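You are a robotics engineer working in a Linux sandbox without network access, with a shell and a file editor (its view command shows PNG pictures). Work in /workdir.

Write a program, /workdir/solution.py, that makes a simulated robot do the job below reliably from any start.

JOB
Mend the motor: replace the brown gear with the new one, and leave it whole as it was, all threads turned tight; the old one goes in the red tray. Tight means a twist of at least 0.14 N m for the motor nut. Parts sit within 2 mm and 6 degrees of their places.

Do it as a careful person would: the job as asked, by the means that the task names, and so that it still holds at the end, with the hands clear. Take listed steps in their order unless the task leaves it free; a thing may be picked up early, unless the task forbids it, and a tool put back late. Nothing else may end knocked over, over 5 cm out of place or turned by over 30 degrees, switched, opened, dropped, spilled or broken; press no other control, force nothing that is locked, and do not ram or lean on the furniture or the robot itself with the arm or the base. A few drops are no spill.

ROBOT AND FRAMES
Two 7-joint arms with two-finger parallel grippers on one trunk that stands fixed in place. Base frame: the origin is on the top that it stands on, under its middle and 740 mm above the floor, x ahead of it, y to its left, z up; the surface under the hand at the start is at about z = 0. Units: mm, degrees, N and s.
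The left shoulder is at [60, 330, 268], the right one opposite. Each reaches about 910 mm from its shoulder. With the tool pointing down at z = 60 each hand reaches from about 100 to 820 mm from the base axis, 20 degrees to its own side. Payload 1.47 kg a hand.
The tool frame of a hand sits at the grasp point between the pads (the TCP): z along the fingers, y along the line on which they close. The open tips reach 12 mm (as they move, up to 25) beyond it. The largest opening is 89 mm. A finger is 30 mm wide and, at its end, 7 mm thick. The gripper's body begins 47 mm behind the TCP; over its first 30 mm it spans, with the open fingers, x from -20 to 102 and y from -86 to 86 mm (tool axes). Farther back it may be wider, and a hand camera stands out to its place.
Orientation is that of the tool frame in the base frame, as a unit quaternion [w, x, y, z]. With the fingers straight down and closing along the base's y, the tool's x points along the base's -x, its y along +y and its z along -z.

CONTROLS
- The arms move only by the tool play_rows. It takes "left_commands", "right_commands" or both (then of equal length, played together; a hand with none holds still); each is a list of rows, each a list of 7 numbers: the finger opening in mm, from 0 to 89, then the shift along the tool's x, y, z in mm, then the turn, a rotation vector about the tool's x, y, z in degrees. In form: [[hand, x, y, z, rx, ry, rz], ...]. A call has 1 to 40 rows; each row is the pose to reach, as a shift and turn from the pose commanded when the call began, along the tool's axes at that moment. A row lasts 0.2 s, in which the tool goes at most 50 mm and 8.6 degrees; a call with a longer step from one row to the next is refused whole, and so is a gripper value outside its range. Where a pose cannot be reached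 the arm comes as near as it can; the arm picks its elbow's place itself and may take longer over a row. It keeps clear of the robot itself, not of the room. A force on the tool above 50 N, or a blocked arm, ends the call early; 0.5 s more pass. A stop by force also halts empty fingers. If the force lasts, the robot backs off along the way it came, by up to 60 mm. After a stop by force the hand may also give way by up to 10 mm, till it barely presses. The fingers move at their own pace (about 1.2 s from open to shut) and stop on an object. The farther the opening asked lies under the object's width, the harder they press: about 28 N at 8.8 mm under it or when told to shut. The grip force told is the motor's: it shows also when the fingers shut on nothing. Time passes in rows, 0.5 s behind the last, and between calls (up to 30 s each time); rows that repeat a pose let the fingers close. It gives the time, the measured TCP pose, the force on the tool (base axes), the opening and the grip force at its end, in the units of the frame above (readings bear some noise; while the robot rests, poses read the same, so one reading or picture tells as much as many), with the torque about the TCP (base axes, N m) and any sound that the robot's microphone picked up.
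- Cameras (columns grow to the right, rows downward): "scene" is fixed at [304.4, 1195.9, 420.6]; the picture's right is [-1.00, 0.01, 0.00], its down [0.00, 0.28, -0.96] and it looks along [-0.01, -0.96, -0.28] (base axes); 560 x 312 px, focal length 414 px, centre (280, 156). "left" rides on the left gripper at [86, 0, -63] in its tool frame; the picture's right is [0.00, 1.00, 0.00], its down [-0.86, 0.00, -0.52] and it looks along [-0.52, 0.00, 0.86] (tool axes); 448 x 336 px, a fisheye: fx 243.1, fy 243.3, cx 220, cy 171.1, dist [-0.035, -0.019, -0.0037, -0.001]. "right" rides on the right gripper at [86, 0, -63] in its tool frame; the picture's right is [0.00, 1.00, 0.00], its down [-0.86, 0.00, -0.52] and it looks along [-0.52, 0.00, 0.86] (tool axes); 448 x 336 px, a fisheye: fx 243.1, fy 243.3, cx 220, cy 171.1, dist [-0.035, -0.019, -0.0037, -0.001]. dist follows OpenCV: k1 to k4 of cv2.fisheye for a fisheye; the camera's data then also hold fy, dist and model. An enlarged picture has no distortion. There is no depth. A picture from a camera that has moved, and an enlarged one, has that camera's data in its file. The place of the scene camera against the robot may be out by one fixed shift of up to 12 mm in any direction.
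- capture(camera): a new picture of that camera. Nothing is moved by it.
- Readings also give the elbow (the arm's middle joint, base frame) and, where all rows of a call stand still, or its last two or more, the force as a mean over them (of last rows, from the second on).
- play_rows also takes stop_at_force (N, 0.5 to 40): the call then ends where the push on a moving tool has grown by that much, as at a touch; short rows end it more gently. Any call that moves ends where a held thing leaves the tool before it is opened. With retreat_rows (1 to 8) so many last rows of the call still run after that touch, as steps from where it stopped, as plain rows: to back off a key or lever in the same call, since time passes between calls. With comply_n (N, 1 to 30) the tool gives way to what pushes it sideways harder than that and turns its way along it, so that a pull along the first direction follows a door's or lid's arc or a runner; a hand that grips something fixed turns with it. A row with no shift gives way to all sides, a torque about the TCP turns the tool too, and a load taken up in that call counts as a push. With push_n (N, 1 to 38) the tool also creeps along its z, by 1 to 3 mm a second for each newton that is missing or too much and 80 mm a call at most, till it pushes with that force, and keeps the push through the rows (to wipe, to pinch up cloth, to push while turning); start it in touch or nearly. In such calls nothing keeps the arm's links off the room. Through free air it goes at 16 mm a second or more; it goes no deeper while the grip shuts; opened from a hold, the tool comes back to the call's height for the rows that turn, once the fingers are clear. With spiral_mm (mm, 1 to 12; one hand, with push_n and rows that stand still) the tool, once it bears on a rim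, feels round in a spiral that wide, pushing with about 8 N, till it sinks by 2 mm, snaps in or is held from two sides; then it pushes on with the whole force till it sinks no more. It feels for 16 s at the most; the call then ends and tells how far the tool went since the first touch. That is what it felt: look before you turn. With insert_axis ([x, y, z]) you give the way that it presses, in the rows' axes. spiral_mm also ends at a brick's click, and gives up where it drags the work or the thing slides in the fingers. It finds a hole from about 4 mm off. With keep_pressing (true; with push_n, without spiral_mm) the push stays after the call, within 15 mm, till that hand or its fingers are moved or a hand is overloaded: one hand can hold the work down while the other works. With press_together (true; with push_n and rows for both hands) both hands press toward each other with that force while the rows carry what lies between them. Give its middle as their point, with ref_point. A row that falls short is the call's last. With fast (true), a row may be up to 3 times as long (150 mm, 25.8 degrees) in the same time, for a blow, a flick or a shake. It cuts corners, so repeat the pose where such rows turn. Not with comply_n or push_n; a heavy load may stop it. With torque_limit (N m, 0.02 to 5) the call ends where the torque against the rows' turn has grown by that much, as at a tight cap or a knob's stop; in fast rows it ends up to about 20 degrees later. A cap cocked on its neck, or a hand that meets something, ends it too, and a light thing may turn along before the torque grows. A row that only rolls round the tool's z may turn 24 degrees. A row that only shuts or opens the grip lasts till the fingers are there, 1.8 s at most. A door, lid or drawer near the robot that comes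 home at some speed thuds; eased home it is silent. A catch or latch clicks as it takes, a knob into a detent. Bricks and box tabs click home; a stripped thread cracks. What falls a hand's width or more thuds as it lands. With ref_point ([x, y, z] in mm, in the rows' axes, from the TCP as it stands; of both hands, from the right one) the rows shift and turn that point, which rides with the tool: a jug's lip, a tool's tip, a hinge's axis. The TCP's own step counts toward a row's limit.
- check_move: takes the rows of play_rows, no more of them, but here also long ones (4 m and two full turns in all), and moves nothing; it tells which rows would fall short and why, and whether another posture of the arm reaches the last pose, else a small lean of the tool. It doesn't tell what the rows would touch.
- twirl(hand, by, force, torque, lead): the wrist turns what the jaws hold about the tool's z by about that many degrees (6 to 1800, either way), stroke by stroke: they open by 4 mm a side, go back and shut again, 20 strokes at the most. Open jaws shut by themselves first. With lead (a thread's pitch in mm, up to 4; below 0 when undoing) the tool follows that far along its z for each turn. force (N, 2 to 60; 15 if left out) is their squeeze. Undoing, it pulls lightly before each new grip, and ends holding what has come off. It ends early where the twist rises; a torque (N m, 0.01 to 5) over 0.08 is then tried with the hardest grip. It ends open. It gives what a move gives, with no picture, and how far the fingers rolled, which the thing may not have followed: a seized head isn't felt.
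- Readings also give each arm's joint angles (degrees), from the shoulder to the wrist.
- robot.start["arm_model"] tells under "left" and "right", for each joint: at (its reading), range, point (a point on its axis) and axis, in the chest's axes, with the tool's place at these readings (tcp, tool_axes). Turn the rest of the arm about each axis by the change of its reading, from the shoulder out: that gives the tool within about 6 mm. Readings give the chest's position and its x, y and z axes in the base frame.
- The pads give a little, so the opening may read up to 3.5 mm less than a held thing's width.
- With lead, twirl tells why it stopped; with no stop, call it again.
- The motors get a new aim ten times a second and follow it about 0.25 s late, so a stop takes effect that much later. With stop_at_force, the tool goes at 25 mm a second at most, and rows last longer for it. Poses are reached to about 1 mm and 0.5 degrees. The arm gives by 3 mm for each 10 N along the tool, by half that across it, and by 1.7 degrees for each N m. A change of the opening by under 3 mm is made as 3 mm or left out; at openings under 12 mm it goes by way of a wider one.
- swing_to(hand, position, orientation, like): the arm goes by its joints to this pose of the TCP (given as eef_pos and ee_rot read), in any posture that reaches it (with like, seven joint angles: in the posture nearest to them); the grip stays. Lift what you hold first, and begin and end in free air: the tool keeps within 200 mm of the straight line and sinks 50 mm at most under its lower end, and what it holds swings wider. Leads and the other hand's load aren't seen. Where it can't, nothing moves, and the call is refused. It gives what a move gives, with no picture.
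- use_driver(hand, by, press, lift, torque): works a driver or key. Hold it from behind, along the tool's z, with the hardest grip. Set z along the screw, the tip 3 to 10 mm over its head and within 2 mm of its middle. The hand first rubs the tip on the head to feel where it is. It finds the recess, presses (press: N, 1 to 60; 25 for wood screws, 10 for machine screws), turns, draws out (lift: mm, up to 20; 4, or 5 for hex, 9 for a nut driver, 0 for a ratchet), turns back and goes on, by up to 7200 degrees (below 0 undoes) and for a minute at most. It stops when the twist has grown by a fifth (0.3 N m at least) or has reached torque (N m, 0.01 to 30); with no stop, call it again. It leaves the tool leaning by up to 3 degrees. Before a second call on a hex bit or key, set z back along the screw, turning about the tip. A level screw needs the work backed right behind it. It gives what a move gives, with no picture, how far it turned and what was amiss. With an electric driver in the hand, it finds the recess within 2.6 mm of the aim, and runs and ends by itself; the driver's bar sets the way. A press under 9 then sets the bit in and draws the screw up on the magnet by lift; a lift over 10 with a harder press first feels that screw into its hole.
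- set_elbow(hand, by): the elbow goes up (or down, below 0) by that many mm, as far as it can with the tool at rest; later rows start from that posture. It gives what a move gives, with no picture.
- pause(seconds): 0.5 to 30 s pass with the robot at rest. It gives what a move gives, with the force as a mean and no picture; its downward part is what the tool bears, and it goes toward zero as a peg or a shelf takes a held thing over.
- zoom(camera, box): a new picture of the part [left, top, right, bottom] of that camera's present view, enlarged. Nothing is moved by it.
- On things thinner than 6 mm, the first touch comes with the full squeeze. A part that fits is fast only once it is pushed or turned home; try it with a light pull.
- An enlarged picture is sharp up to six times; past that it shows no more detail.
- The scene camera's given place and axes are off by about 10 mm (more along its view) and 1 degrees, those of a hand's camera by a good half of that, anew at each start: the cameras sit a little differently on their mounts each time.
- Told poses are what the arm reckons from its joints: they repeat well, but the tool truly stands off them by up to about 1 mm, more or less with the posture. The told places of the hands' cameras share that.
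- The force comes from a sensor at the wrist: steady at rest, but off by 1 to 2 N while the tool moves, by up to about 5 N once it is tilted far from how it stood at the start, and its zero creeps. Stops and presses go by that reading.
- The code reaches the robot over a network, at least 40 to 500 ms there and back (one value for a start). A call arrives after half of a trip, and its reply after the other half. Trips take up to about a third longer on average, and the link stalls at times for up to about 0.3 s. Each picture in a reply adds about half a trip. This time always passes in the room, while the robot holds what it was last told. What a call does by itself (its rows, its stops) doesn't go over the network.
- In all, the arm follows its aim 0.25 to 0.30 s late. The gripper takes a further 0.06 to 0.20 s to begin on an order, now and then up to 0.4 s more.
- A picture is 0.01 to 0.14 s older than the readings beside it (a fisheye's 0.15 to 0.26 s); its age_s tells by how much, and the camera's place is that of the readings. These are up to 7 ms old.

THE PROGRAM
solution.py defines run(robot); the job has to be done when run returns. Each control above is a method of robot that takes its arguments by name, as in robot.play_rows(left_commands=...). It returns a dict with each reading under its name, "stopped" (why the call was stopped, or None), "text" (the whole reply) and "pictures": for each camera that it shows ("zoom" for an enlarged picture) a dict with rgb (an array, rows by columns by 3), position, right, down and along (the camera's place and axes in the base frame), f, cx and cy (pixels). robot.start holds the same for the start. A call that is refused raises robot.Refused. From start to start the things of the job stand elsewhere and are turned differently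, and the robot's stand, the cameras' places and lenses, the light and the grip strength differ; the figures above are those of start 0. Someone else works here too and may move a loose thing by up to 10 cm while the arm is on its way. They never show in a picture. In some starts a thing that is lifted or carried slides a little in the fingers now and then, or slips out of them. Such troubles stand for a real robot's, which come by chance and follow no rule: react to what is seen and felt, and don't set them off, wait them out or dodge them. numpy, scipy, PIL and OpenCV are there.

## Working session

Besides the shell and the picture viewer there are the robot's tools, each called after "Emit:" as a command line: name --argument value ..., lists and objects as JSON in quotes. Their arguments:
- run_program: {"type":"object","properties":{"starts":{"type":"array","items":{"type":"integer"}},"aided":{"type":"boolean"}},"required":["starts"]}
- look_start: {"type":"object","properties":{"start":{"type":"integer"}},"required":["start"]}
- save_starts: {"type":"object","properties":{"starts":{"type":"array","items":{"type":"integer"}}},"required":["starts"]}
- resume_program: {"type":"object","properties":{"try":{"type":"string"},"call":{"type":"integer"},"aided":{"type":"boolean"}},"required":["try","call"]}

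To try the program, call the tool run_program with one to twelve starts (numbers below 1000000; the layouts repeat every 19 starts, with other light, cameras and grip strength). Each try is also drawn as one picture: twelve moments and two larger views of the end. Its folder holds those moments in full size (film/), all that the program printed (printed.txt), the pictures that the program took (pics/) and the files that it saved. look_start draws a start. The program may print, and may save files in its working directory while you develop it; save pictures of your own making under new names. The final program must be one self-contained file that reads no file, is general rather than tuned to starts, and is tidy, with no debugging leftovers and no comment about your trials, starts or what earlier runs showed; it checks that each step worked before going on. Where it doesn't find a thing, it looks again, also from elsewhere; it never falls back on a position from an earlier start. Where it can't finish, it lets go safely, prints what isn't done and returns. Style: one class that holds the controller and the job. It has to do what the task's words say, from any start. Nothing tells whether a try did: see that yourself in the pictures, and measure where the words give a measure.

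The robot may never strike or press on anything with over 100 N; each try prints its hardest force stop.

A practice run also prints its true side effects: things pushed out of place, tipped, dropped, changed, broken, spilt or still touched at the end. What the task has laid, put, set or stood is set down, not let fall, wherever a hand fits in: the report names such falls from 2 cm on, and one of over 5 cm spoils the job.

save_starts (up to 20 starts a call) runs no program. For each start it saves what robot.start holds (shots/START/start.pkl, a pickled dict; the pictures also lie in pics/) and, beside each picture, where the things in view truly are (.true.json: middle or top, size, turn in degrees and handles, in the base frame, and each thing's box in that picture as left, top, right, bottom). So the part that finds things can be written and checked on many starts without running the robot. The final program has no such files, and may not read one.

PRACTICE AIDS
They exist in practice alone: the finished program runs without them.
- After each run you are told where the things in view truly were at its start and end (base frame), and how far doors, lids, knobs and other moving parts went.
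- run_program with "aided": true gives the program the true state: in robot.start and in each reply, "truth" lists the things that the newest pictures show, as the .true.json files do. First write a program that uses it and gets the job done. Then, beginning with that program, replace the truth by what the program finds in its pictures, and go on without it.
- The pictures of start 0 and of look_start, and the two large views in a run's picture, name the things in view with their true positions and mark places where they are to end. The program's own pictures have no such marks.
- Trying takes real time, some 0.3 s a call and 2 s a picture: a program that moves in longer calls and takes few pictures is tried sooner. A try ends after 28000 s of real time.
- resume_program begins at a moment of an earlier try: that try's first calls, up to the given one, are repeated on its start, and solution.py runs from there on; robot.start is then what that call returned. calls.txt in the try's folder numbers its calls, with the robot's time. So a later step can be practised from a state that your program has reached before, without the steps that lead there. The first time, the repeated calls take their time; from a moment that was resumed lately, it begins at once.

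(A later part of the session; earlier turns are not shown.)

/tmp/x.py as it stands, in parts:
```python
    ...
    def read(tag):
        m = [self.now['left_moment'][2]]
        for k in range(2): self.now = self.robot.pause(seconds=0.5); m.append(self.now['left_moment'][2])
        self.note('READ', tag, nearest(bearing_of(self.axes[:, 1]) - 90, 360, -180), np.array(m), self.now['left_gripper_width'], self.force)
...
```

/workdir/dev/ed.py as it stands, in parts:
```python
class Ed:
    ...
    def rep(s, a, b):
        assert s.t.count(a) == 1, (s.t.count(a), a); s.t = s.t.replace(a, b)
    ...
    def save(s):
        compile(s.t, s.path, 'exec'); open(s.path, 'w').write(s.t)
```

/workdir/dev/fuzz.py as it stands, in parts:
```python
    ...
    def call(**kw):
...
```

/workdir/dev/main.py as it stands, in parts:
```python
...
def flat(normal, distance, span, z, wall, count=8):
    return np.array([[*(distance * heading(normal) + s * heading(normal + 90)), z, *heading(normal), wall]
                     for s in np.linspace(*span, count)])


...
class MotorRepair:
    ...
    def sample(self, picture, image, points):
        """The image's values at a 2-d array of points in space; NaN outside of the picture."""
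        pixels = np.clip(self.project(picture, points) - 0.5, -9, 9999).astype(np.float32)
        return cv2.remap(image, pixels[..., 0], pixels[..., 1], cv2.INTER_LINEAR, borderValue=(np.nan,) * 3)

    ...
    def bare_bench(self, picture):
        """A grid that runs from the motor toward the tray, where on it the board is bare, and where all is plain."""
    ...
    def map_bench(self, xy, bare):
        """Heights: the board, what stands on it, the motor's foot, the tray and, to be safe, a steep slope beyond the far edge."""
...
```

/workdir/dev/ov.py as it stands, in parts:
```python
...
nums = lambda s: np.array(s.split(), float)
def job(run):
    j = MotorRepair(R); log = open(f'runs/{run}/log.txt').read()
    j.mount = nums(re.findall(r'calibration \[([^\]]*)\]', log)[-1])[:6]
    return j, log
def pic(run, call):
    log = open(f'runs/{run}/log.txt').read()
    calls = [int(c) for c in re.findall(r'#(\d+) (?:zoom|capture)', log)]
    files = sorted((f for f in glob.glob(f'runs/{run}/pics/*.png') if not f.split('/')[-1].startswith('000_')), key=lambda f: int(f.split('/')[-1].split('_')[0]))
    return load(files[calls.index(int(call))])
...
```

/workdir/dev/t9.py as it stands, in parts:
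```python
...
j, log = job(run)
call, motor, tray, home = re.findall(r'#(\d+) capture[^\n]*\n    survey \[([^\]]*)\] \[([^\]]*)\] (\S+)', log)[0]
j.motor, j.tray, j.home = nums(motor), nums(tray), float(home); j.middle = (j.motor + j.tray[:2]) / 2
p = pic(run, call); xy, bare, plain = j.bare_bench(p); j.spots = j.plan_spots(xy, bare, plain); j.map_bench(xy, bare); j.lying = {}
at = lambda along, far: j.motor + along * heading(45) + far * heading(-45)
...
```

View /workdir/runs/051_start322/film.png

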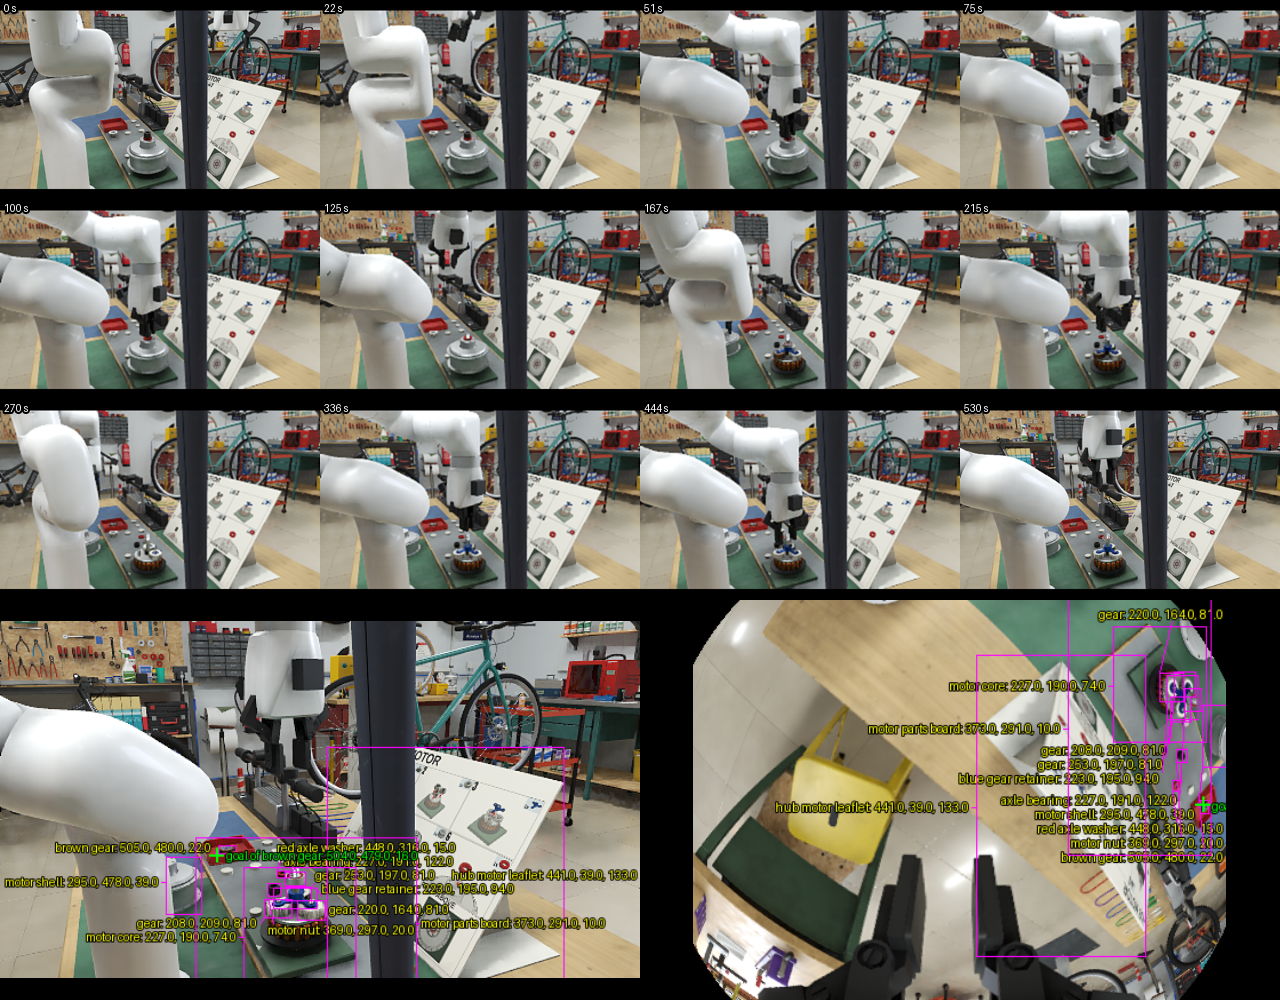

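```bash
cd /workdir && cat dev/hook.py; cat dev/build.py; cat dev/lg.sh; cat dev/ov.py
```

```text
# ---- development hook
import traceback
np.set_printoptions(precision=2, suppress=True, linewidth=220)
class _Tap:
    def __init__(s, robot):
        s._r = robot; s.setbacks = 0; s.start = robot.start; s.Refused = robot.Refused; s.log = open('log.txt', 'w'); s.n = 0; s.t = 0; s.truth = {}
    def w(s, line):
        s.log.write(line + '\n'); s.log.flush()
    def __getattr__(s, name):
        f = getattr(s._r, name)
        def call(**kw):
            r = f(**kw); s.n += 1; s.t = r.get('t', s.t)
            opts = {k: v for k, v in kw.items() if 'commands' not in k and k not in ('hand', 'camera', 'box', 'like', 'orientation')}
            if name in ('capture', 'zoom'):
                t = r.get('truth'); t = (t if isinstance(t, list) else t.get('things', [])) if t else []
                news = []
                for o in t:
                    if 'centre' in o and 'plug' not in o['name'] and 'lead' not in o['name']:
                        v = (o['centre'], o.get('yaw'), o.get('tilt'))
                        if v not in s.truth.setdefault(o['name'], [])[-(3 if o['name'] == 'gear' else 1):]: s.truth[o['name']].append(v); news.append(f"{o['name']} {v[0]} y{v[1]} t{v[2]}")
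                s.w(f"#{s.n} {name} " + '; '.join(news))
            else:
                extra = [l for l in r['text'].split('\n') if not l.startswith(('right_', 'chest', 'left_', 't:', 'truth', 'left joints allow', 'right joints allow'))]
                q = Rotation.from_quat(np.roll(r['left_ee_rot'], -1)).as_matrix()
                s.w(f"#{s.n} t={s.t} {name[:4]} {opts or ''} p={r['left_eef_pos']} y={np.degrees(np.arctan2(-q[1,0], -q[0,0])):.1f} F={r['left_wrist_force']} Mz={r['left_moment'][2]} w={r["left_gripper_width"]}{" R" + str(r["right_eef_pos"]) + str(r["right_gripper_width"]) + str(r["right_wrist_force"]) if "right_commands" in kw or kw.get("hand") == "right" else ""} j={np.round(r['left_joint angles']).astype(int).tolist()} " + ' | '.join(extra)[:260])
            return r
        return call
def _note(self, *what):
    if what[0] == 'SETBACK':
        self.robot.setbacks += 1
        if self.robot.setbacks > 11: raise KeyError('too many setbacks')
    self.robot.w('    ' + ' '.join(str(np.round(w, 2)) if not isinstance(w, (str, dict)) and w is not None else str(w) for w in what))
MotorRepair.note = _note
def run(robot):
    tap = _Tap(robot)
    if 'left' not in robot.start.get('pictures', {}):   # resumed
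        tap.start = dict(tap.pause(seconds=0.5), pictures=tap.capture(camera='left')['pictures'])
    job = MotorRepair(tap)
    try:
        job.mend()
    except Exception as e:
        tap.w(traceback.format_exc()); print('FAILED', repr(e), tap.n)
import ast, re
t = open('dev/main.py').read()
t = re.sub(r'(?m)^ +self\.note\(.*\n', '', t)
def rep(a, b):
    global t
    assert t.count(a) == 1, a; t = t.replace(a, b)
rep('''
    def note(self, *what):
        pass
''', '')
rep('for stroke in range(20)', 'for _ in range(20)')
t, n = re.subn(r'value = (np\.nanmedian.*)\n +return value', r'return \1', t); assert n == 1
tree = ast.parse(t)
# unused locals, methods and attributes
for f in ast.walk(tree):
    if isinstance(f, ast.FunctionDef):
        stored = {n.id for n in ast.walk(f) if isinstance(n, ast.Name) and isinstance(n.ctx, ast.Store)} | {a.arg for a in f.args.args}
        loaded = {n.id for n in ast.walk(f) if isinstance(n, ast.Name) and isinstance(n.ctx, ast.Load)}
        if stored - loaded - {'_'}: print('unused in', f.name, stored - loaded - {'_'})
        if len(re.findall(r'\b' + f.name + r'\b', t)) < 2 and f.name not in ('run', '__init__'): print('unused method', f.name)
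for a in set(re.findall(r'self\.(\w+)', t)):
    if not any(isinstance(n, ast.Attribute) and n.attr == a and isinstance(n.ctx, ast.Load) for n in ast.walk(tree)): print('unread attribute', a)
for n in tree.body:
    if isinstance(n, ast.Assign):
        for x in ast.walk(n.targets[0]):
            if isinstance(x, ast.Name) and len(re.findall(r'\b' + x.id + r'\b', t)) < 2: print('unused constant', x.id)
assert 'note' not in t and 'truth' not in t and not re.search(r'\bopen\(', t)
open('solution.py', 'w').write(t)
print(len(t.split('\n')), 'lines; longest', max(map(len, t.split('\n'))), '; over 135:', sum(len(l) > 135 for l in t.split('\n')))
#!/bin/bash
# compact log: lg.sh run from to [width]
awk -v a=$2 -v b=$3 '/^#/{n=substr($1,2)+0} n>=a && n<=b' runs/$1/log.txt | sed -e 's/ j=\[[^]]*\]//' -e 's/stopped in row/STOP/' -e 's/ (left hand): the force on the tool changed.*//' -e "s/{'stop_at_force': \([0-9]*\)}/sf\1/" -e 's/  */ /g' | cut -c1-${4:-150}
"""overlay: python3 dev/ov.py out run:call:name:loose[:x,y,z,yaw] ...   (guess and mount are read from the log)"""
import sys, re, glob, pickle; sys.path.insert(0, 'dev')
from main import *
from vis import load
from PIL import Image
np.set_printoptions(precision=2, suppress=True, linewidth=200)
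class R: start = pickle.load(open('shots/0/start.pkl', 'rb'))
nums = lambda s: np.array(s.split(), float)
def job(run):
    j = MotorRepair(R); log = open(f'runs/{run}/log.txt').read()
    j.mount = nums(re.findall(r'calibration \[([^\]]*)\]', log)[-1])[:6]
    return j, log
def pic(run, call):
    log = open(f'runs/{run}/log.txt').read()
    calls = [int(c) for c in re.findall(r'#(\d+) (?:zoom|capture)', log)]
    files = sorted((f for f in glob.glob(f'runs/{run}/pics/*.png') if not f.split('/')[-1].startswith('000_')), key=lambda f: int(f.split('/')[-1].split('_')[0]))
    return load(files[calls.index(int(call))])
def fits(run):
    j, log = job(run)
    for call, rest in re.findall(r'#(\d+) zoom[^\n]*\n((?:    [^\n]*\n)*)', log):
        for name, loose, share, pose, d in re.findall(r'fit ([a-z ]+) loose=(\d) share=(\S+) \[([^\]]*)\] \[([^\]]*)\]', rest):
            yield int(call), name, int(loose), float(share), nums(pose), nums(pose) - nums(d)
def draw(j, p, name, pose, scale=1.5, tone=False):
    im = p['rgb'] if not tone else np.dstack([np.clip(128 + 400 * j.tone(p, PARTS[name]['tone']), 0, 255).astype(np.uint8)] * 3)
    im = cv2.resize(np.ascontiguousarray(im), None, fx=scale, fy=scale, interpolation=cv2.INTER_CUBIC)
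    if pose is not None:
        pts, _ = j.silhouette(PARTS[name], pose, p['position'])
        for q in j.project(p, pts): cv2.circle(im, tuple((q * scale).astype(int).tolist()), 1, (0, 255, 0), -1)
    return im
if __name__ == '__main__':
    tiles = []
    for arg in sys.argv[2:]:
        run, call, *opt = arg.split(':'); j, log = job(run); j.note = print
        p = pic(run, call)
        _, name, loose, share, pose, guess = [f for f in fits(run) if f[0] == int(call)][0]
        PARTS[name]['share'] = 0
        got = j.fit(p, name, guess, 6 if np.linalg.norm((pose - guess)[:2]) < 6 else 14, bool(loose))[0]
        tiles.append(draw(j, p, name, got, 1.5 if len(sys.argv) < 7 else 1, 't' in opt))
    n = 2 if len(tiles) < 5 else 3; tiles += [tiles[0] * 0] * (-len(tiles) % n)
    Image.fromarray(np.vstack([np.hstack(tiles[i:i + n]) for i in range(0, len(tiles), n)])).save(sys.argv[1])
```

```bash
cd /workdir && cat dev/main.py dev/hook.py | sed "s/self.robot.setbacks > 11/self.robot.setbacks > 4/" > solution.py && sed -n 170,196p runs/051_start322/calls.txt | tr '\n' ';'; ls runs/051_start322/pics | tail -45 | head -20; echo; ls runs/051_start327/pics | wc -l; sed -n 20,150p runs/051_start327/calls.txt | awk '{printf "%s:%s:%s ", $1,$2,substr($4,1,4)}'
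```

```text
170 335.5 s play_rows;171 336.5 s play_rows;172 337.9 s swing_to;173 339.7 s play_rows;174 339.8 s zoom;175 342.4 s play_rows;176 342.5 s zoom;177 343.8 s play_rows;178 348.0 s play_rows;179 349.4 s play_rows;180 352.8 s play_rows;181 352.9 s zoom;182 353.1 s zoom;183 354.4 s play_rows;184 357.0 s play_rows;185 360.0 s play_rows;186 363.0 s play_rows;187 366.0 s play_rows;188 369.0 s play_rows;189 372.0 s play_rows;190 372.8 s play_rows;191 374.8 s play_rows;192 376.4 s play_rows;193 378.5 s play_rows;194 379.5 s play_rows;195 381.6 s play_rows;196 381.6 s zoom;179_zoom.png
180_zoom.json
180_zoom.png
191_zoom.json
191_zoom.png
193_zoom.json
193_zoom.png
199_zoom.json
199_zoom.png
200_zoom.json
200_zoom.png
212_zoom.json
212_zoom.png
214_zoom.json
214_zoom.png
219_zoom.json
219_zoom.png
220_zoom.json
220_zoom.png
236_zoom.json

2372
20:29.3:zoom 21:29.7:zoom 22:31.2:swin 23:32.2:play 24:32.5:zoom 25:35.0:play 26:35.3:zoom 27:38.3:play 28:40.3:play 29:41.9:play 30:44.7:play 31:51.1:play 32:57.4:play 33:64.1:play 34:70.6:play 35:76.8:play 36:83.2:play 37:89.8:play 38:96.3:play 39:102.7:play 40:109.1:play 41:115.5:play 42:121.8:play 43:123.3:play 44:124.8:play 45:126.0:paus 46:127.6:play 47:128.6:play 48:129.6:swin 49:131.2:play 50:131.4:zoom 51:133.0:play 52:134.7:swin 53:136.8:play 54:137.1:zoom 55:140.3:zoom 56:140.9:zoom 57:141.3:zoom 58:143.5:swin 59:144.4:play 60:144.7:zoom 61:148.8:play 62:149.0:zoom 63:150.7:play 64:152.2:swin 65:154.1:play 66:154.3:zoom 67:155.1:zoom 68:158.6:play 69:161.4:play 70:162.4:play 71:164.0:play 72:165.8:play 73:170.6:play 74:174.0:play 75:176.9:play 76:178.6:play 77:184.6:play 78:184.9:zoom 79:186.7:play 80:188.2:swin 81:190.0:play 82:190.2:zoom 83:193.9:zoom 84:194.3:zoom 85:194.8:zoom 86:196.4:swin 87:197.4:play 88:197.6:zoom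 89:201.9:play 90:202.1:zoom 91:203.9:play 92:205.5:swin 93:207.3:play 94:207.6:zoom 95:208.4:zoom 96:211.8:play 97:214.6:play 98:215.6:play 99:217.2:play 100:219.0:play 101:223.8:play 102:227.2:play 103:230.0:play 104:231.7:play 105:237.7:play 106:238.0:zoom 107:239.7:play 108:241.1:swin 109:243.1:play 110:243.4:zoom 111:247.2:zoom 112:247.7:zoom 113:248.2:zoom 114:251.4:play 115:251.7:zoom 116:253.5:play 117:255.5:swin 118:257.3:play 119:257.6:zoom 120:261.9:play 121:262.2:zoom 122:263.9:play 123:265.4:swin 124:267.2:play 125:267.4:zoom 126:268.2:zoom 127:271.6:play 128:274.5:play 129:275.4:play 130:277.1:play 131:278.8:play 132:282.6:play 133:283.9:paus 134:285.4:play 135:287.0:play 136:288.0:swin 137:291.2:play 138:291.5:zoom 139:293.2:play 140:294.8:swin 141:296.5:play 142:296.8:zoom 143:300.2:zoom 144:300.8:zoom 145:301.3:zoom 146:304.4:play 147:304.7:zoom 148:306.5:play 149:308.6:swin 150:310.4:play 
```

Emit:
run_program --starts '[322,327]' --aided true

```text
start 322: the program ran to its end; ended at 571 s after 285 calls; force stops 0; side effects: none; picture: runs/052_start322/film.png
truly, at the start (base frame, mm): gear middle [416.0, 426.0, 26.0], turned -135.0 degrees; motor shell middle [227.0, 190.0, 83.0], turned -135.0 degrees; red axle washer middle [227.0, 190.0, 124.0], turned -135.0 degrees; motor nut middle [227.0, 190.0, 134.0], turned -135.0 degrees; red tray top [504.0, 479.0, 16.0], turned -135.0 degrees; hub motor leaflet middle [441.0, 39.0, 133.0], turned -137.0 degrees; red tray middle [504.0, 479.0, 24.0], turned -135.0 degrees; motor parts board middle [373.0, 291.0, 10.0], turned -135.0 degrees; motor core middle [227.0, 190.0, 74.0], turned -135.0 degrees
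truly, at the end (base frame, mm): motor shell middle [227.0, 190.0, 83.0], turned -135.0 degrees; red axle washer middle [228.0, 190.0, 124.0], turned -135.0 degrees; motor nut middle [227.0, 190.0, 134.0], turned 31.0 degrees; brown gear middle [505.0, 479.0, 22.0], turned -135.0 degrees; red tray top [504.0, 479.0, 16.0], turned -135.0 degrees; red tray middle [504.0, 479.0, 24.0], turned -135.0 degrees; motor parts board middle [373.0, 291.0, 10.0], turned -135.0 degrees
The motor is mended.

start 327: the program ran to its end; ended at 663 s after 305 calls; force stops 0; side effects: none; picture: runs/052_start327/film.png
truly, at the start (base frame, mm): gear middle [451.0, 532.0, 26.0], turned -135.0 degrees; motor shell middle [262.0, 296.0, 83.0], turned -135.0 degrees; red axle washer middle [262.0, 296.0, 124.0], turned -135.0 degrees; motor nut middle [262.0, 296.0, 134.0], turned -135.0 degrees; red tray top [540.0, 585.0, 16.0], turned -135.0 degrees; hub motor leaflet middle [412.0, 98.0, 133.0], turned -135.0 degrees; motor parts board middle [409.0, 397.0, 10.0], turned -135.0 degrees; red tray middle [540.0, 585.0, 24.0], turned -135.0 degrees; motor core middle [262.0, 296.0, 74.0], turned -135.0 degrees
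truly, at the end (base frame, mm): motor shell middle [263.0, 296.0, 83.0], turned -135.0 degrees; red axle washer middle [263.0, 296.0, 124.0], turned -134.0 degrees; motor nut middle [263.0, 296.0, 134.0], turned 61.0 degrees; brown gear middle [540.0, 584.0, 22.0], turned -135.0 degrees; red tray top [540.0, 585.0, 16.0], turned -135.0 degrees; red tray middle [540.0, 585.0, 24.0], turned -135.0 degrees; motor parts board middle [409.0, 397.0, 10.0], turned -135.0 degrees
Setback: the shell slipped out of the fingers
The motor is mended.
```

View /workdir/runs/051_start327/film.png

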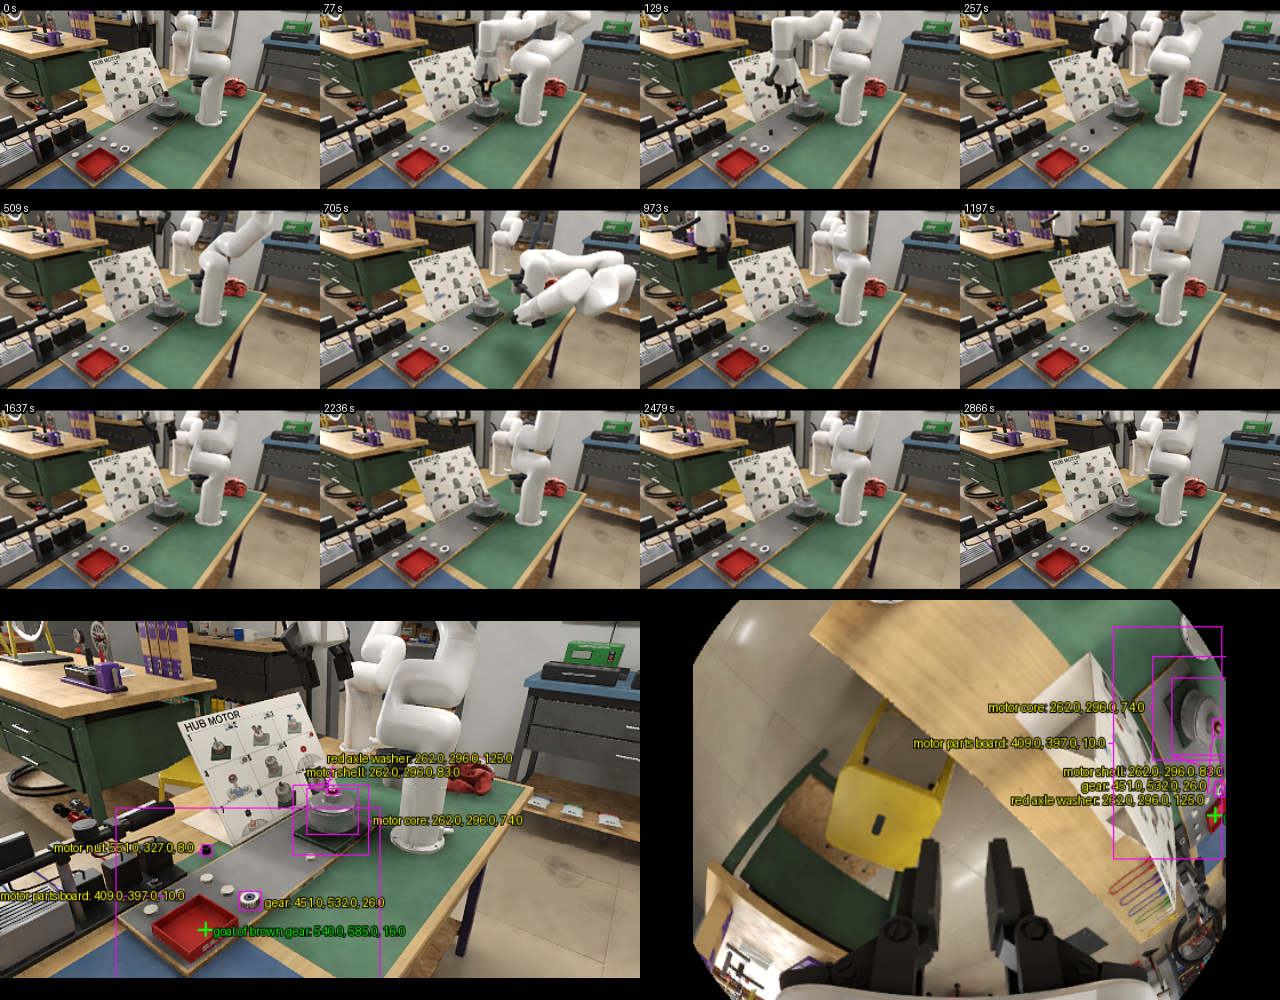

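```bash
cd /workdir && ls runs/051_start322/pics/*.png | sed 's/.*\///' | tr '\n' ' ' | tail -c 500; echo; python3 - <<'EOF'
import glob
from PIL import Image
import numpy as np
calls=[l.split() for l in open('runs/051_start322/calls.txt')]
pc=[int(c[0]) for c in calls if c[3] in('zoom','capture')]
files=sorted((f for f in glob.glob('runs/051_start322/pics/*.png') if not f.split('/')[-1].startswith('000_')), key=lambda f:int(f.split('/')[-1].split('_')[0]))
print(len(pc),len(files))
ims=[np.array(Image.open(files[pc.index(c)]).convert('RGB').resize((420,420))) for c in (176,181,182,196,204,212)]
Image.fromarray(np.vstack([np.hstack(ims[:3]),np.hstack(ims[3:])])).save('/tmp/m322.png')
EOF
n=$(grep -n "touch bearing" runs/052_start322/log.txt | cut -d: -f1); sed -n "$((n-12)),$((n+14))p" runs/052_start322/log.txt | sed -e 's/ j=\[[^]]*\]//' | cut -c1-190
```

```text
m.png 108_zoom.png 111_zoom.png 126_zoom.png 130_zoom.png 133_zoom.png 143_zoom.png 145_zoom.png 146_zoom.png 151_zoom.png 153_zoom.png 160_left.png 165_zoom.png 168_left.png 171_zoom.png 173_zoom.png 179_zoom.png 180_zoom.png 191_zoom.png 193_zoom.png 199_zoom.png 200_zoom.png 212_zoom.png 214_zoom.png 219_zoom.png 220_zoom.png 236_zoom.png 244_zoom.png 253_zoom.png 261_zoom.png 270_zoom.png 278_zoom.png 287_zoom.png 295_zoom.png 304_zoom.png 312_zoom.png 321_zoom.png 329_zoom.png 338_zoom.png 
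56 56
#177 t=342.8 play  p=[413.6, 281.7, 125.2] y=-118.9 F=[-0.4, 0.1, 0.0] Mz=0.0 w=37.6 
#178 t=347.0 play {'stop_at_force': 5} p=[413.6, 281.7, 37.7] y=-118.9 F=[0.0, 0.0, 0.2] Mz=0.0 w=37.6 
#179 t=348.4 play  p=[413.7, 281.7, 37.9] y=-118.9 F=[0.2, 0.2, 0.4] Mz=0.0 w=27.2 
#180 t=351.8 play  p=[214.8, 167.4, 181.8] y=-118.9 F=[-0.3, 0.1, -0.1] Mz=0.0 w=27.2 
#181 zoom axle bearing [214.0, 167.0, 160.0] y-135.0 t0
    fit gear set loose=0 share=0.56 [227.39 190.64  75.   135.26   0.     0.  ] [-0.07  0.11  0.   -0.03  0.    0.  ]
#182 zoom 
    fit bearing loose=0 share=1.00 [ 214.82  167.11  155.9  -133.73    0.      0.  ] [ 0.03 -0.28  0.    0.    0.    0.  ]
    fit bearing loose=1 share=1.00 [ 214.8   167.06  155.83 -133.73    0.08   -0.05] [ 0.   -0.33 -0.07  0.    0.08 -0.05]
    offset [-0.24  0.16 25.9 ] [-0.01  0.   25.9 ] 0.0
#183 t=353.3 play  p=[227.0, 190.9, 181.8] y=-118.8 F=[0.0, 0.1, 0.0] Mz=0.01 w=27.2 
#184 t=355.9 play {'stop_at_force': 4} p=[227.5, 190.6, 159.9] y=-118.9 F=[0.0, 0.1, 0.4] Mz=-0.01 w=27.2 stopped in row 10 (left hand): the force on the tool changed by as much as was asked
    touch bearing 134.0
#185 t=358.9 play  p=[227.8, 190.4, 153.4] y=-119.5 F=[-0.6, 0.1, 5.7] Mz=-0.11 w=27.2 
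#186 t=361.9 play  p=[227.6, 190.4, 144.9] y=-119.7 F=[-0.6, -0.3, 6.1] Mz=-0.09 w=27.2 
#187 t=364.9 play  p=[227.6, 190.3, 136.0] y=-119.6 F=[-2.1, 2.1, 7.4] Mz=-0.11 w=27.2 
#188 t=367.9 play  p=[227.4, 190.1, 127.4] y=-119.6 F=[-1.3, -0.1, 6.4] Mz=-0.11 w=27.2 
#189 t=370.9 play  p=[227.8, 190.5, 122.9] y=-119.6 F=[0.4, -0.1, 4.4] Mz=-0.1 w=27.2 
#190 t=371.8 play  p=[227.8, 190.6, 122.9] y=-119.3 F=[1.2, -3.2, -0.4] Mz=-0.07 w=27.2 
#191 t=373.8 play  p=[226.9, 191.2, 168.6] y=-118.8 F=[-0.3, 0.4, -0.2] Mz=0.0 w=36.0 
#192 t=375.6 play  p=[227.4, 191.1, 157.8] y=-118.8 F=[-0.6, -0.1, 0.2] Mz=-0.01 w=15.2 
#193 t=377.8 play {'stop_at_force': 8} p=[227.7, 191.0, 134.2] y=-118.8 F=[-0.6, 1.0, 1.1] Mz=0.0 w=15.2 stopped in row 9 (left hand): the force on the tool changed by as much as was asked; 
    proud bearing 0.03
#194 t=379.0 play  p=[227.4, 190.9, 177.3] y=-118.7 F=[-0.3, 0.1, -0.1] Mz=-0.01 w=15.2 
#195 t=380.1 play  p=[227.3, 191.3, 240.4] y=-118.7 F=[0.1, 0.5, 0.2] Mz=0.02 w=15.2 
#196 t=381.3 swin {'position': [330.5326281206729, 298.4140157552425, 330.0]} p=[330.4, 299.1, 330.6] y=-133.7 F=[-0.2, 1.1, 0.2] Mz=-0.06 w=15.2 
#197 t=383.1 play  p=[330.6, 298.2, 330.0] y=-133.7 F=[-0.2, 0.9, 0.1] Mz=-0.05 w=88.4 
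```

View /tmp/m322.png

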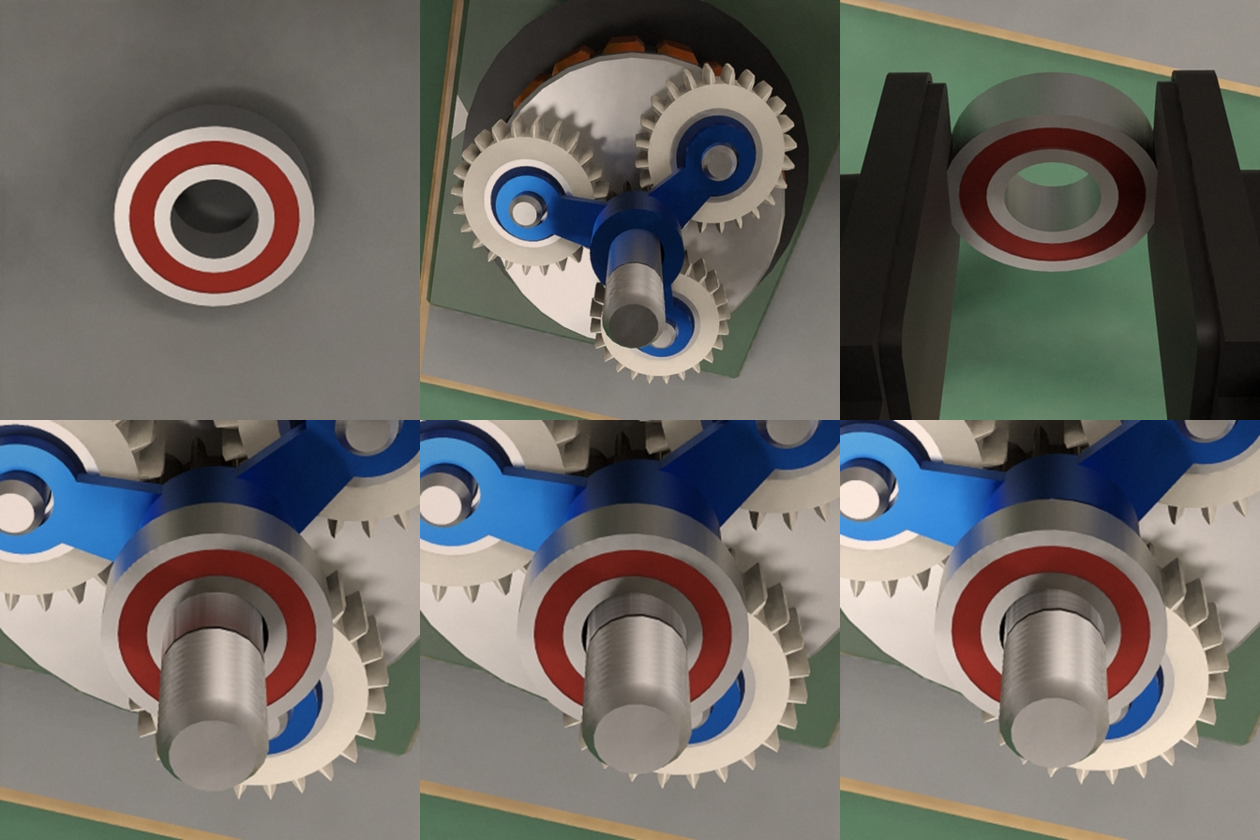

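```bash
cd /workdir && cat > solution.py <<'EOF'
def run(robot):
    s = robot.start
    print({k: s[k] for k in ('t', 'left_eef_pos', 'left_wrist_force', 'left_moment', 'left_gripper_width', 'left_grip_force', 'stopped') if k in s})
    r = robot.capture(camera='left')
    t = r.get('truth'); t = (t if isinstance(t, list) else t.get('things', [])) if t else []
    print([(o['name'], o.get('centre'), o.get('tilt')) for o in t if 'bearing' in o['name'] or 'retainer' in o['name']])
EOF
```

```text
(no output)
```

Emit:
resume_program --try "051_start322" --call 189 --aided true

```text
start 322: the program ran to its end; ended at 372 s after 1 calls; force stops 0; side effects: hm bearing is still touched; picture: runs/053_start322/film.png
truly, at the start (base frame, mm): gear middle [416.0, 426.0, 26.0], turned -135.0 degrees; motor shell middle [227.0, 190.0, 83.0], turned -135.0 degrees; red axle washer middle [227.0, 190.0, 124.0], turned -135.0 degrees; motor nut middle [227.0, 190.0, 134.0], turned -135.0 degrees; red tray top [504.0, 479.0, 16.0], turned -135.0 degrees; hub motor leaflet middle [441.0, 39.0, 133.0], turned -137.0 degrees; red tray middle [504.0, 479.0, 24.0], turned -135.0 degrees; motor parts board middle [373.0, 291.0, 10.0], turned -135.0 degrees; motor core middle [227.0, 190.0, 74.0], turned -135.0 degrees
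truly, at the end (base frame, mm): gear middle [208.0, 209.0, 81.0], turned -135.0 degrees; gear middle [220.0, 164.0, 81.0], turned -135.0 degrees; gear middle [253.0, 197.0, 81.0], turned -134.0 degrees; blue gear retainer middle [223.0, 195.0, 94.0], turned -135.0 degrees; axle bearing middle [228.0, 190.0, 108.0], turned -134.0 degrees; motor shell middle [295.0, 478.0, 39.0], turned -134.0 degrees; red axle washer middle [448.0, 316.0, 15.0], turned -134.0 degrees; motor nut middle [369.0, 297.0, 20.0], turned 17.0 degrees; brown gear middle [505.0, 480.0, 22.0], turned -135.0 degrees; red tray top [504.0, 479.0, 16.0], turned -135.0 degrees; motor core middle [227.0, 190.0, 74.0], turned -135.0 degrees; motor parts board middle [374.0, 291.0, 10.0], turned -135.0 degrees; hub motor leaflet middle [441.0, 39.0, 133.0], turned -137.0 degrees; red tray middle [504.0, 479.0, 24.0], turned -135.0 degrees
{'t': 372.0, 'left_eef_pos': [227.9, 189.9, 122.1], 'left_wrist_force': [-0.4, 0.1, 2.6], 'left_moment': [-0.03, -0.02, -0.07], 'left_gripper_width': 26.8, 'left_grip_force': 27.7, 'stopped': None}
[('blue gear retainer', [223.0, 195.0, 94.0], 0), ('axle bearing', [228.0, 190.0, 108.0], 1)]
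```

Emit:
resume_program --try "051_start322" --call 193 --aided true

```text
start 322: the program ran to its end; ended at 379 s after 1 calls; force stops 0; side effects: hm bearing is still touched; picture: runs/054_start322/film.png
truly, at the start (base frame, mm): gear middle [416.0, 426.0, 26.0], turned -135.0 degrees; motor shell middle [227.0, 190.0, 83.0], turned -135.0 degrees; red axle washer middle [227.0, 190.0, 124.0], turned -135.0 degrees; motor nut middle [227.0, 190.0, 134.0], turned -135.0 degrees; red tray top [504.0, 479.0, 16.0], turned -135.0 degrees; hub motor leaflet middle [441.0, 39.0, 133.0], turned -137.0 degrees; red tray middle [504.0, 479.0, 24.0], turned -135.0 degrees; motor parts board middle [373.0, 291.0, 10.0], turned -135.0 degrees; motor core middle [227.0, 190.0, 74.0], turned -135.0 degrees
truly, at the end (base frame, mm): gear middle [208.0, 209.0, 81.0], turned -135.0 degrees; gear middle [220.0, 164.0, 81.0], turned -135.0 degrees; gear middle [253.0, 197.0, 81.0], turned -134.0 degrees; blue gear retainer middle [223.0, 195.0, 94.0], turned -135.0 degrees; axle bearing middle [228.0, 190.0, 108.0], turned -134.0 degrees; motor shell middle [295.0, 478.0, 39.0], turned -134.0 degrees; red axle washer middle [448.0, 316.0, 15.0], turned -134.0 degrees; motor nut middle [369.0, 297.0, 20.0], turned 17.0 degrees; brown gear middle [505.0, 480.0, 22.0], turned -135.0 degrees; red tray top [504.0, 479.0, 16.0], turned -135.0 degrees; motor core middle [227.0, 190.0, 74.0], turned -135.0 degrees; motor parts board middle [374.0, 291.0, 10.0], turned -135.0 degrees; hub motor leaflet middle [441.0, 39.0, 133.0], turned -137.0 degrees; red tray middle [504.0, 479.0, 24.0], turned -135.0 degrees
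{'t': 378.5, 'left_eef_pos': [228.1, 190.4, 137.8], 'left_wrist_force': [-0.2, 0.8, 0.7], 'left_moment': [-0.06, -0.07, 0.01], 'left_gripper_width': 14.8, 'left_grip_force': 0.0, 'stopped': "stopped in row 8 (left hand): the force on the tool changed by as much as was asked; the commanded pose now lies on the row's line, as far along as the tool got"}
[('blue gear retainer', [223.0, 195.0, 94.0], 0), ('axle bearing', [228.0, 190.0, 108.0], 0)]
```

```bash
cd /workdir && cp dev/final_v3.py solution.py; grep -h "proud bearing" runs/*/log.txt | awk '{print $3}' | sort -n | tr '\n' ' '
```

```text
-0.57 -0.47 -0.47 -0.27 -0.27 -0.27 -0.27 -0.17 -0.17 -0.07 -0.07 -0.07 -0.07 -0.07 -0.07 0.03 0.03 0.03 0.03 0.03 0.03 0.03 0.03 0.03 0.13 0.13 0.13 0.13 0.13 0.13 0.13 0.13 0.13 0.13 0.13 0.23 0.23 0.23 0.23 0.23 0.23 0.23 0.33 0.33 0.33 0.33 0.33 0.33 0.43 0.43 0.43 0.43 0.43 0.53 1.63 1.93 2.33 2.33 2.43 3.93 
```

```bash
cd /workdir && cat > dev/mp.py <<'EOF'
"""montage of a run's pictures by call number: mp.py run out size call..."""
import glob, sys
from PIL import Image
import numpy as np
run, out, size, *want = sys.argv[1:]; size = int(size)
calls=[l.split() for l in open(f'runs/{run}/calls.txt')]
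pc=[int(c[0]) for c in calls if c[3] in('zoom','capture')]
files=sorted((f for f in glob.glob(f'runs/{run}/pics/*.png') if not f.split('/')[-1].startswith('000_')), key=lambda f:int(f.split('/')[-1].split('_')[0]))
ims=[np.array(Image.open(files[pc.index(int(c))]).convert('RGB').resize((size,size))) for c in want]
n = 1260 // size; ims += [ims[0]*0] * (-len(ims) % n)
Image.fromarray(np.vstack([np.hstack(ims[i:i+n]) for i in range(0,len(ims),n)])).save(out)
EOF
python3 dev/mp.py 051_start327 /tmp/m327.png 315 60 62 67 88 90 95 119 121 126 138 142 147
```

```text
(no output)
```

View /tmp/m327.png

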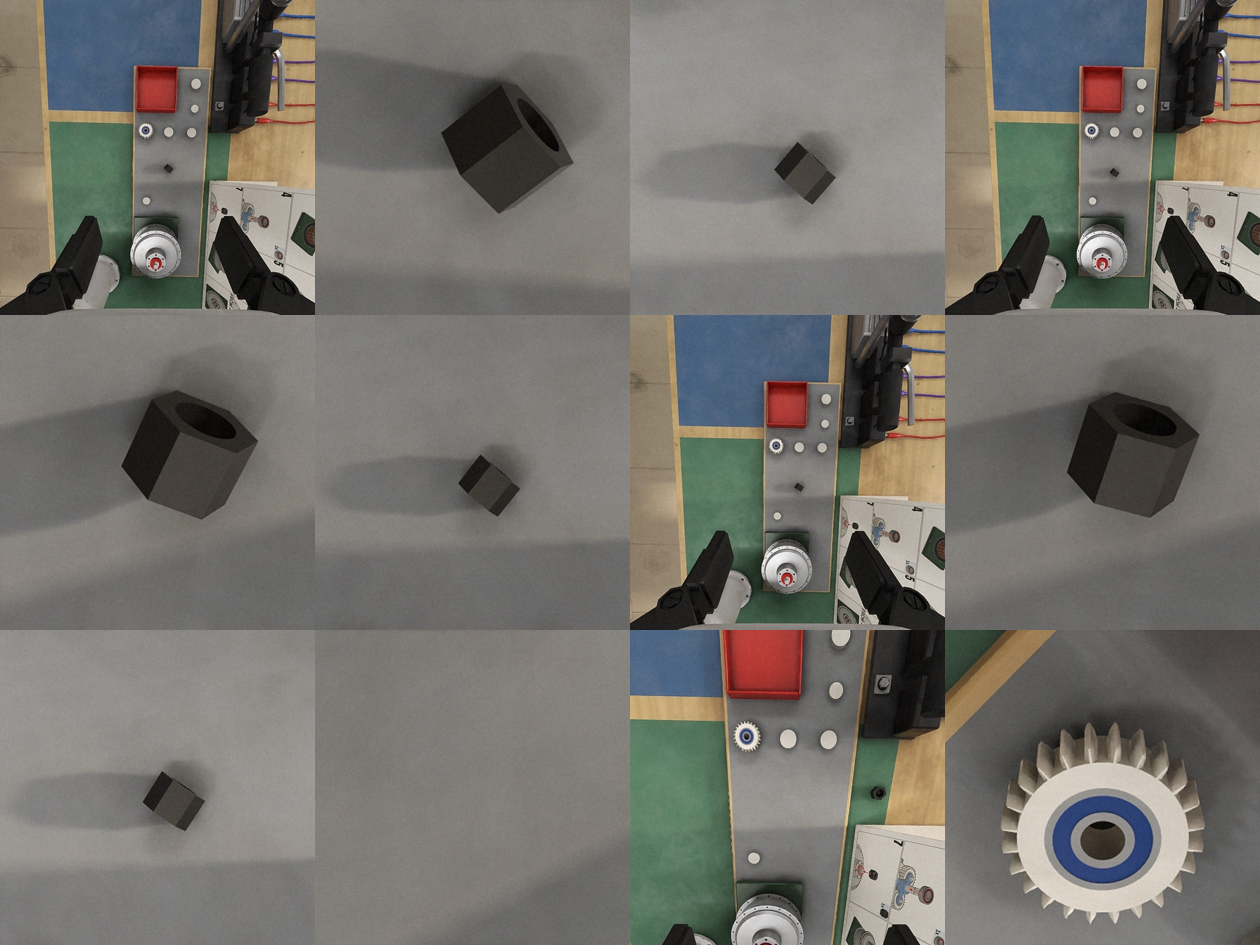

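```bash
cd /workdir && cat dev/ed.py && python3 - <<'EOF'
import sys; sys.path.insert(0, 'dev')
from ed import Ed
e = Ed()
e.rep("""    'washer': dict(
        tone='red', period=0, share=0.52,""", """    'toppled nut': dict(
        tone='dark', period=180, share=0.5, radius=11, height=19,
        outline=np.vstack([rows for a in (0, 180) for rows in (
            flat(a, 11, (-6, 6), 9.5, 0, 12), flat(a + 90, 7.5, (-5, 5), 19, 19, 12))])),
    'washer': dict(
        tone='red', period=0, share=0.52,""")
e.rep('''"""A grid that runs from the motor toward the tray, where on it the board is bare, and where all is plain."""''',
      '''"""A grid that runs from the motor toward the tray, and where on it the board is bare, all is plain, all is coloured."""''')
e.rep("return grid[..., :2], labels == board, plain", "return grid[..., :2], labels == board, plain, np.abs(tint - grey).max(axis=2) > 0.15")
e.rep("""    def map_bench(self, xy, bare):
        \"\"\"Heights: the board, what stands on it, the motor's foot, the tray and, to be safe, a steep slope beyond the far edge.\"\"\"
""", """    def map_bench(self, xy, bare, coloured):
        \"\"\"Heights: the board, what stands on it, the motor's foot and the tray.

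        Beyond the far edge all counts as a steep slope, but for where the coloured mats and wood lie open.
        \"\"\"
""")
e.rep("""        slope = 6 * (beyond - 22) * (beyond > 40)
""", """        labels = cv2.connectedComponents(cv2.morphologyEx((coloured & (beyond > 0)).astype(np.uint8), cv2.MORPH_OPEN, np.ones((5, 5))))[1]
        bench = (np.isin(labels, labels[(beyond < 20) & (labels > 0)]) | (beyond < 10)).astype(np.uint8)
        bench = cv2.erode(cv2.morphologyEx(bench, cv2.MORPH_CLOSE, np.ones((13, 13))), np.ones((21, 21)), borderValue=0)
        slope = 6 * (beyond - 22) * (beyond > 40) * (1 - bench)
""")
e.rep("xy, bare, plain = self.bare_bench(picture)", "xy, bare, plain, coloured = self.bare_bench(picture)")
e.rep("self.map_bench(xy, bare)", "self.map_bench(xy, bare, coloured)")
e.save()
EOF
cat > dev/t10.py <<'EOF'
import sys; sys.path.insert(0, 'dev')
from ov import *
runs = sorted(r.split('/')[1] for r in glob.glob('runs/0[345]*/log.txt') if 'survey' in open(r).read())
seen, tiles = set(), []
for run in runs[::-1]:
    j, log = job(run)
    call, motor, tray, home = re.findall(r'#(\d+) capture[^\n]*\n    survey \[([^\]]*)\] \[([^\]]*)\] (\S+)', log)[0]
    if run.split('_')[1] in seen: continue
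    seen.add(run.split('_')[1])
    j.motor, j.tray, j.home = nums(motor), nums(tray), float(home); j.middle = (j.motor + j.tray[:2]) / 2
    try: p = pic(run, call)
    except Exception: continue
    xy, bare, plain, col = j.bare_bench(p); j.map_bench(xy, bare, col)
    im = np.nan_to_num(j.sample(p, p['rgb'].astype(np.float32), np.dstack([xy, np.full(bare.shape, 12.)]))).astype(np.uint8)
    tall = (j.relief(xy).reshape(bare.shape) > 30).astype(np.uint8)
    cv2.drawContours(im, cv2.findContours(tall, cv2.RETR_LIST, cv2.CHAIN_APPROX_NONE)[0], -1, (255, 0, 255), 1)
    cv2.putText(im, run, (3, 295), 0, 0.4, (255, 255, 0)); tiles.append(im)
    if len(tiles) == 12: break
tiles += [tiles[0] * 0] * (-len(tiles) % 4)
Image.fromarray(np.vstack([np.hstack(tiles[i:i + 4]) for i in range(0, len(tiles), 4)])).save('/tmp/relief.png')
EOF
python3 dev/t10.py
```

```text
class Ed:
    def __init__(s, path='dev/main.py'): s.path = path; s.t = open(path).read()
    def rep(s, a, b):
        assert s.t.count(a) == 1, (s.t.count(a), a); s.t = s.t.replace(a, b)
    def between(s, a, b, new):
        assert s.t.count(a) == 1, (s.t.count(a), a); i = s.t.index(a); k = s.t.index(b, i); s.t = s.t[:i] + new + s.t[k:]
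    def save(s):
        compile(s.t, s.path, 'exec'); open(s.path, 'w').write(s.t)
```

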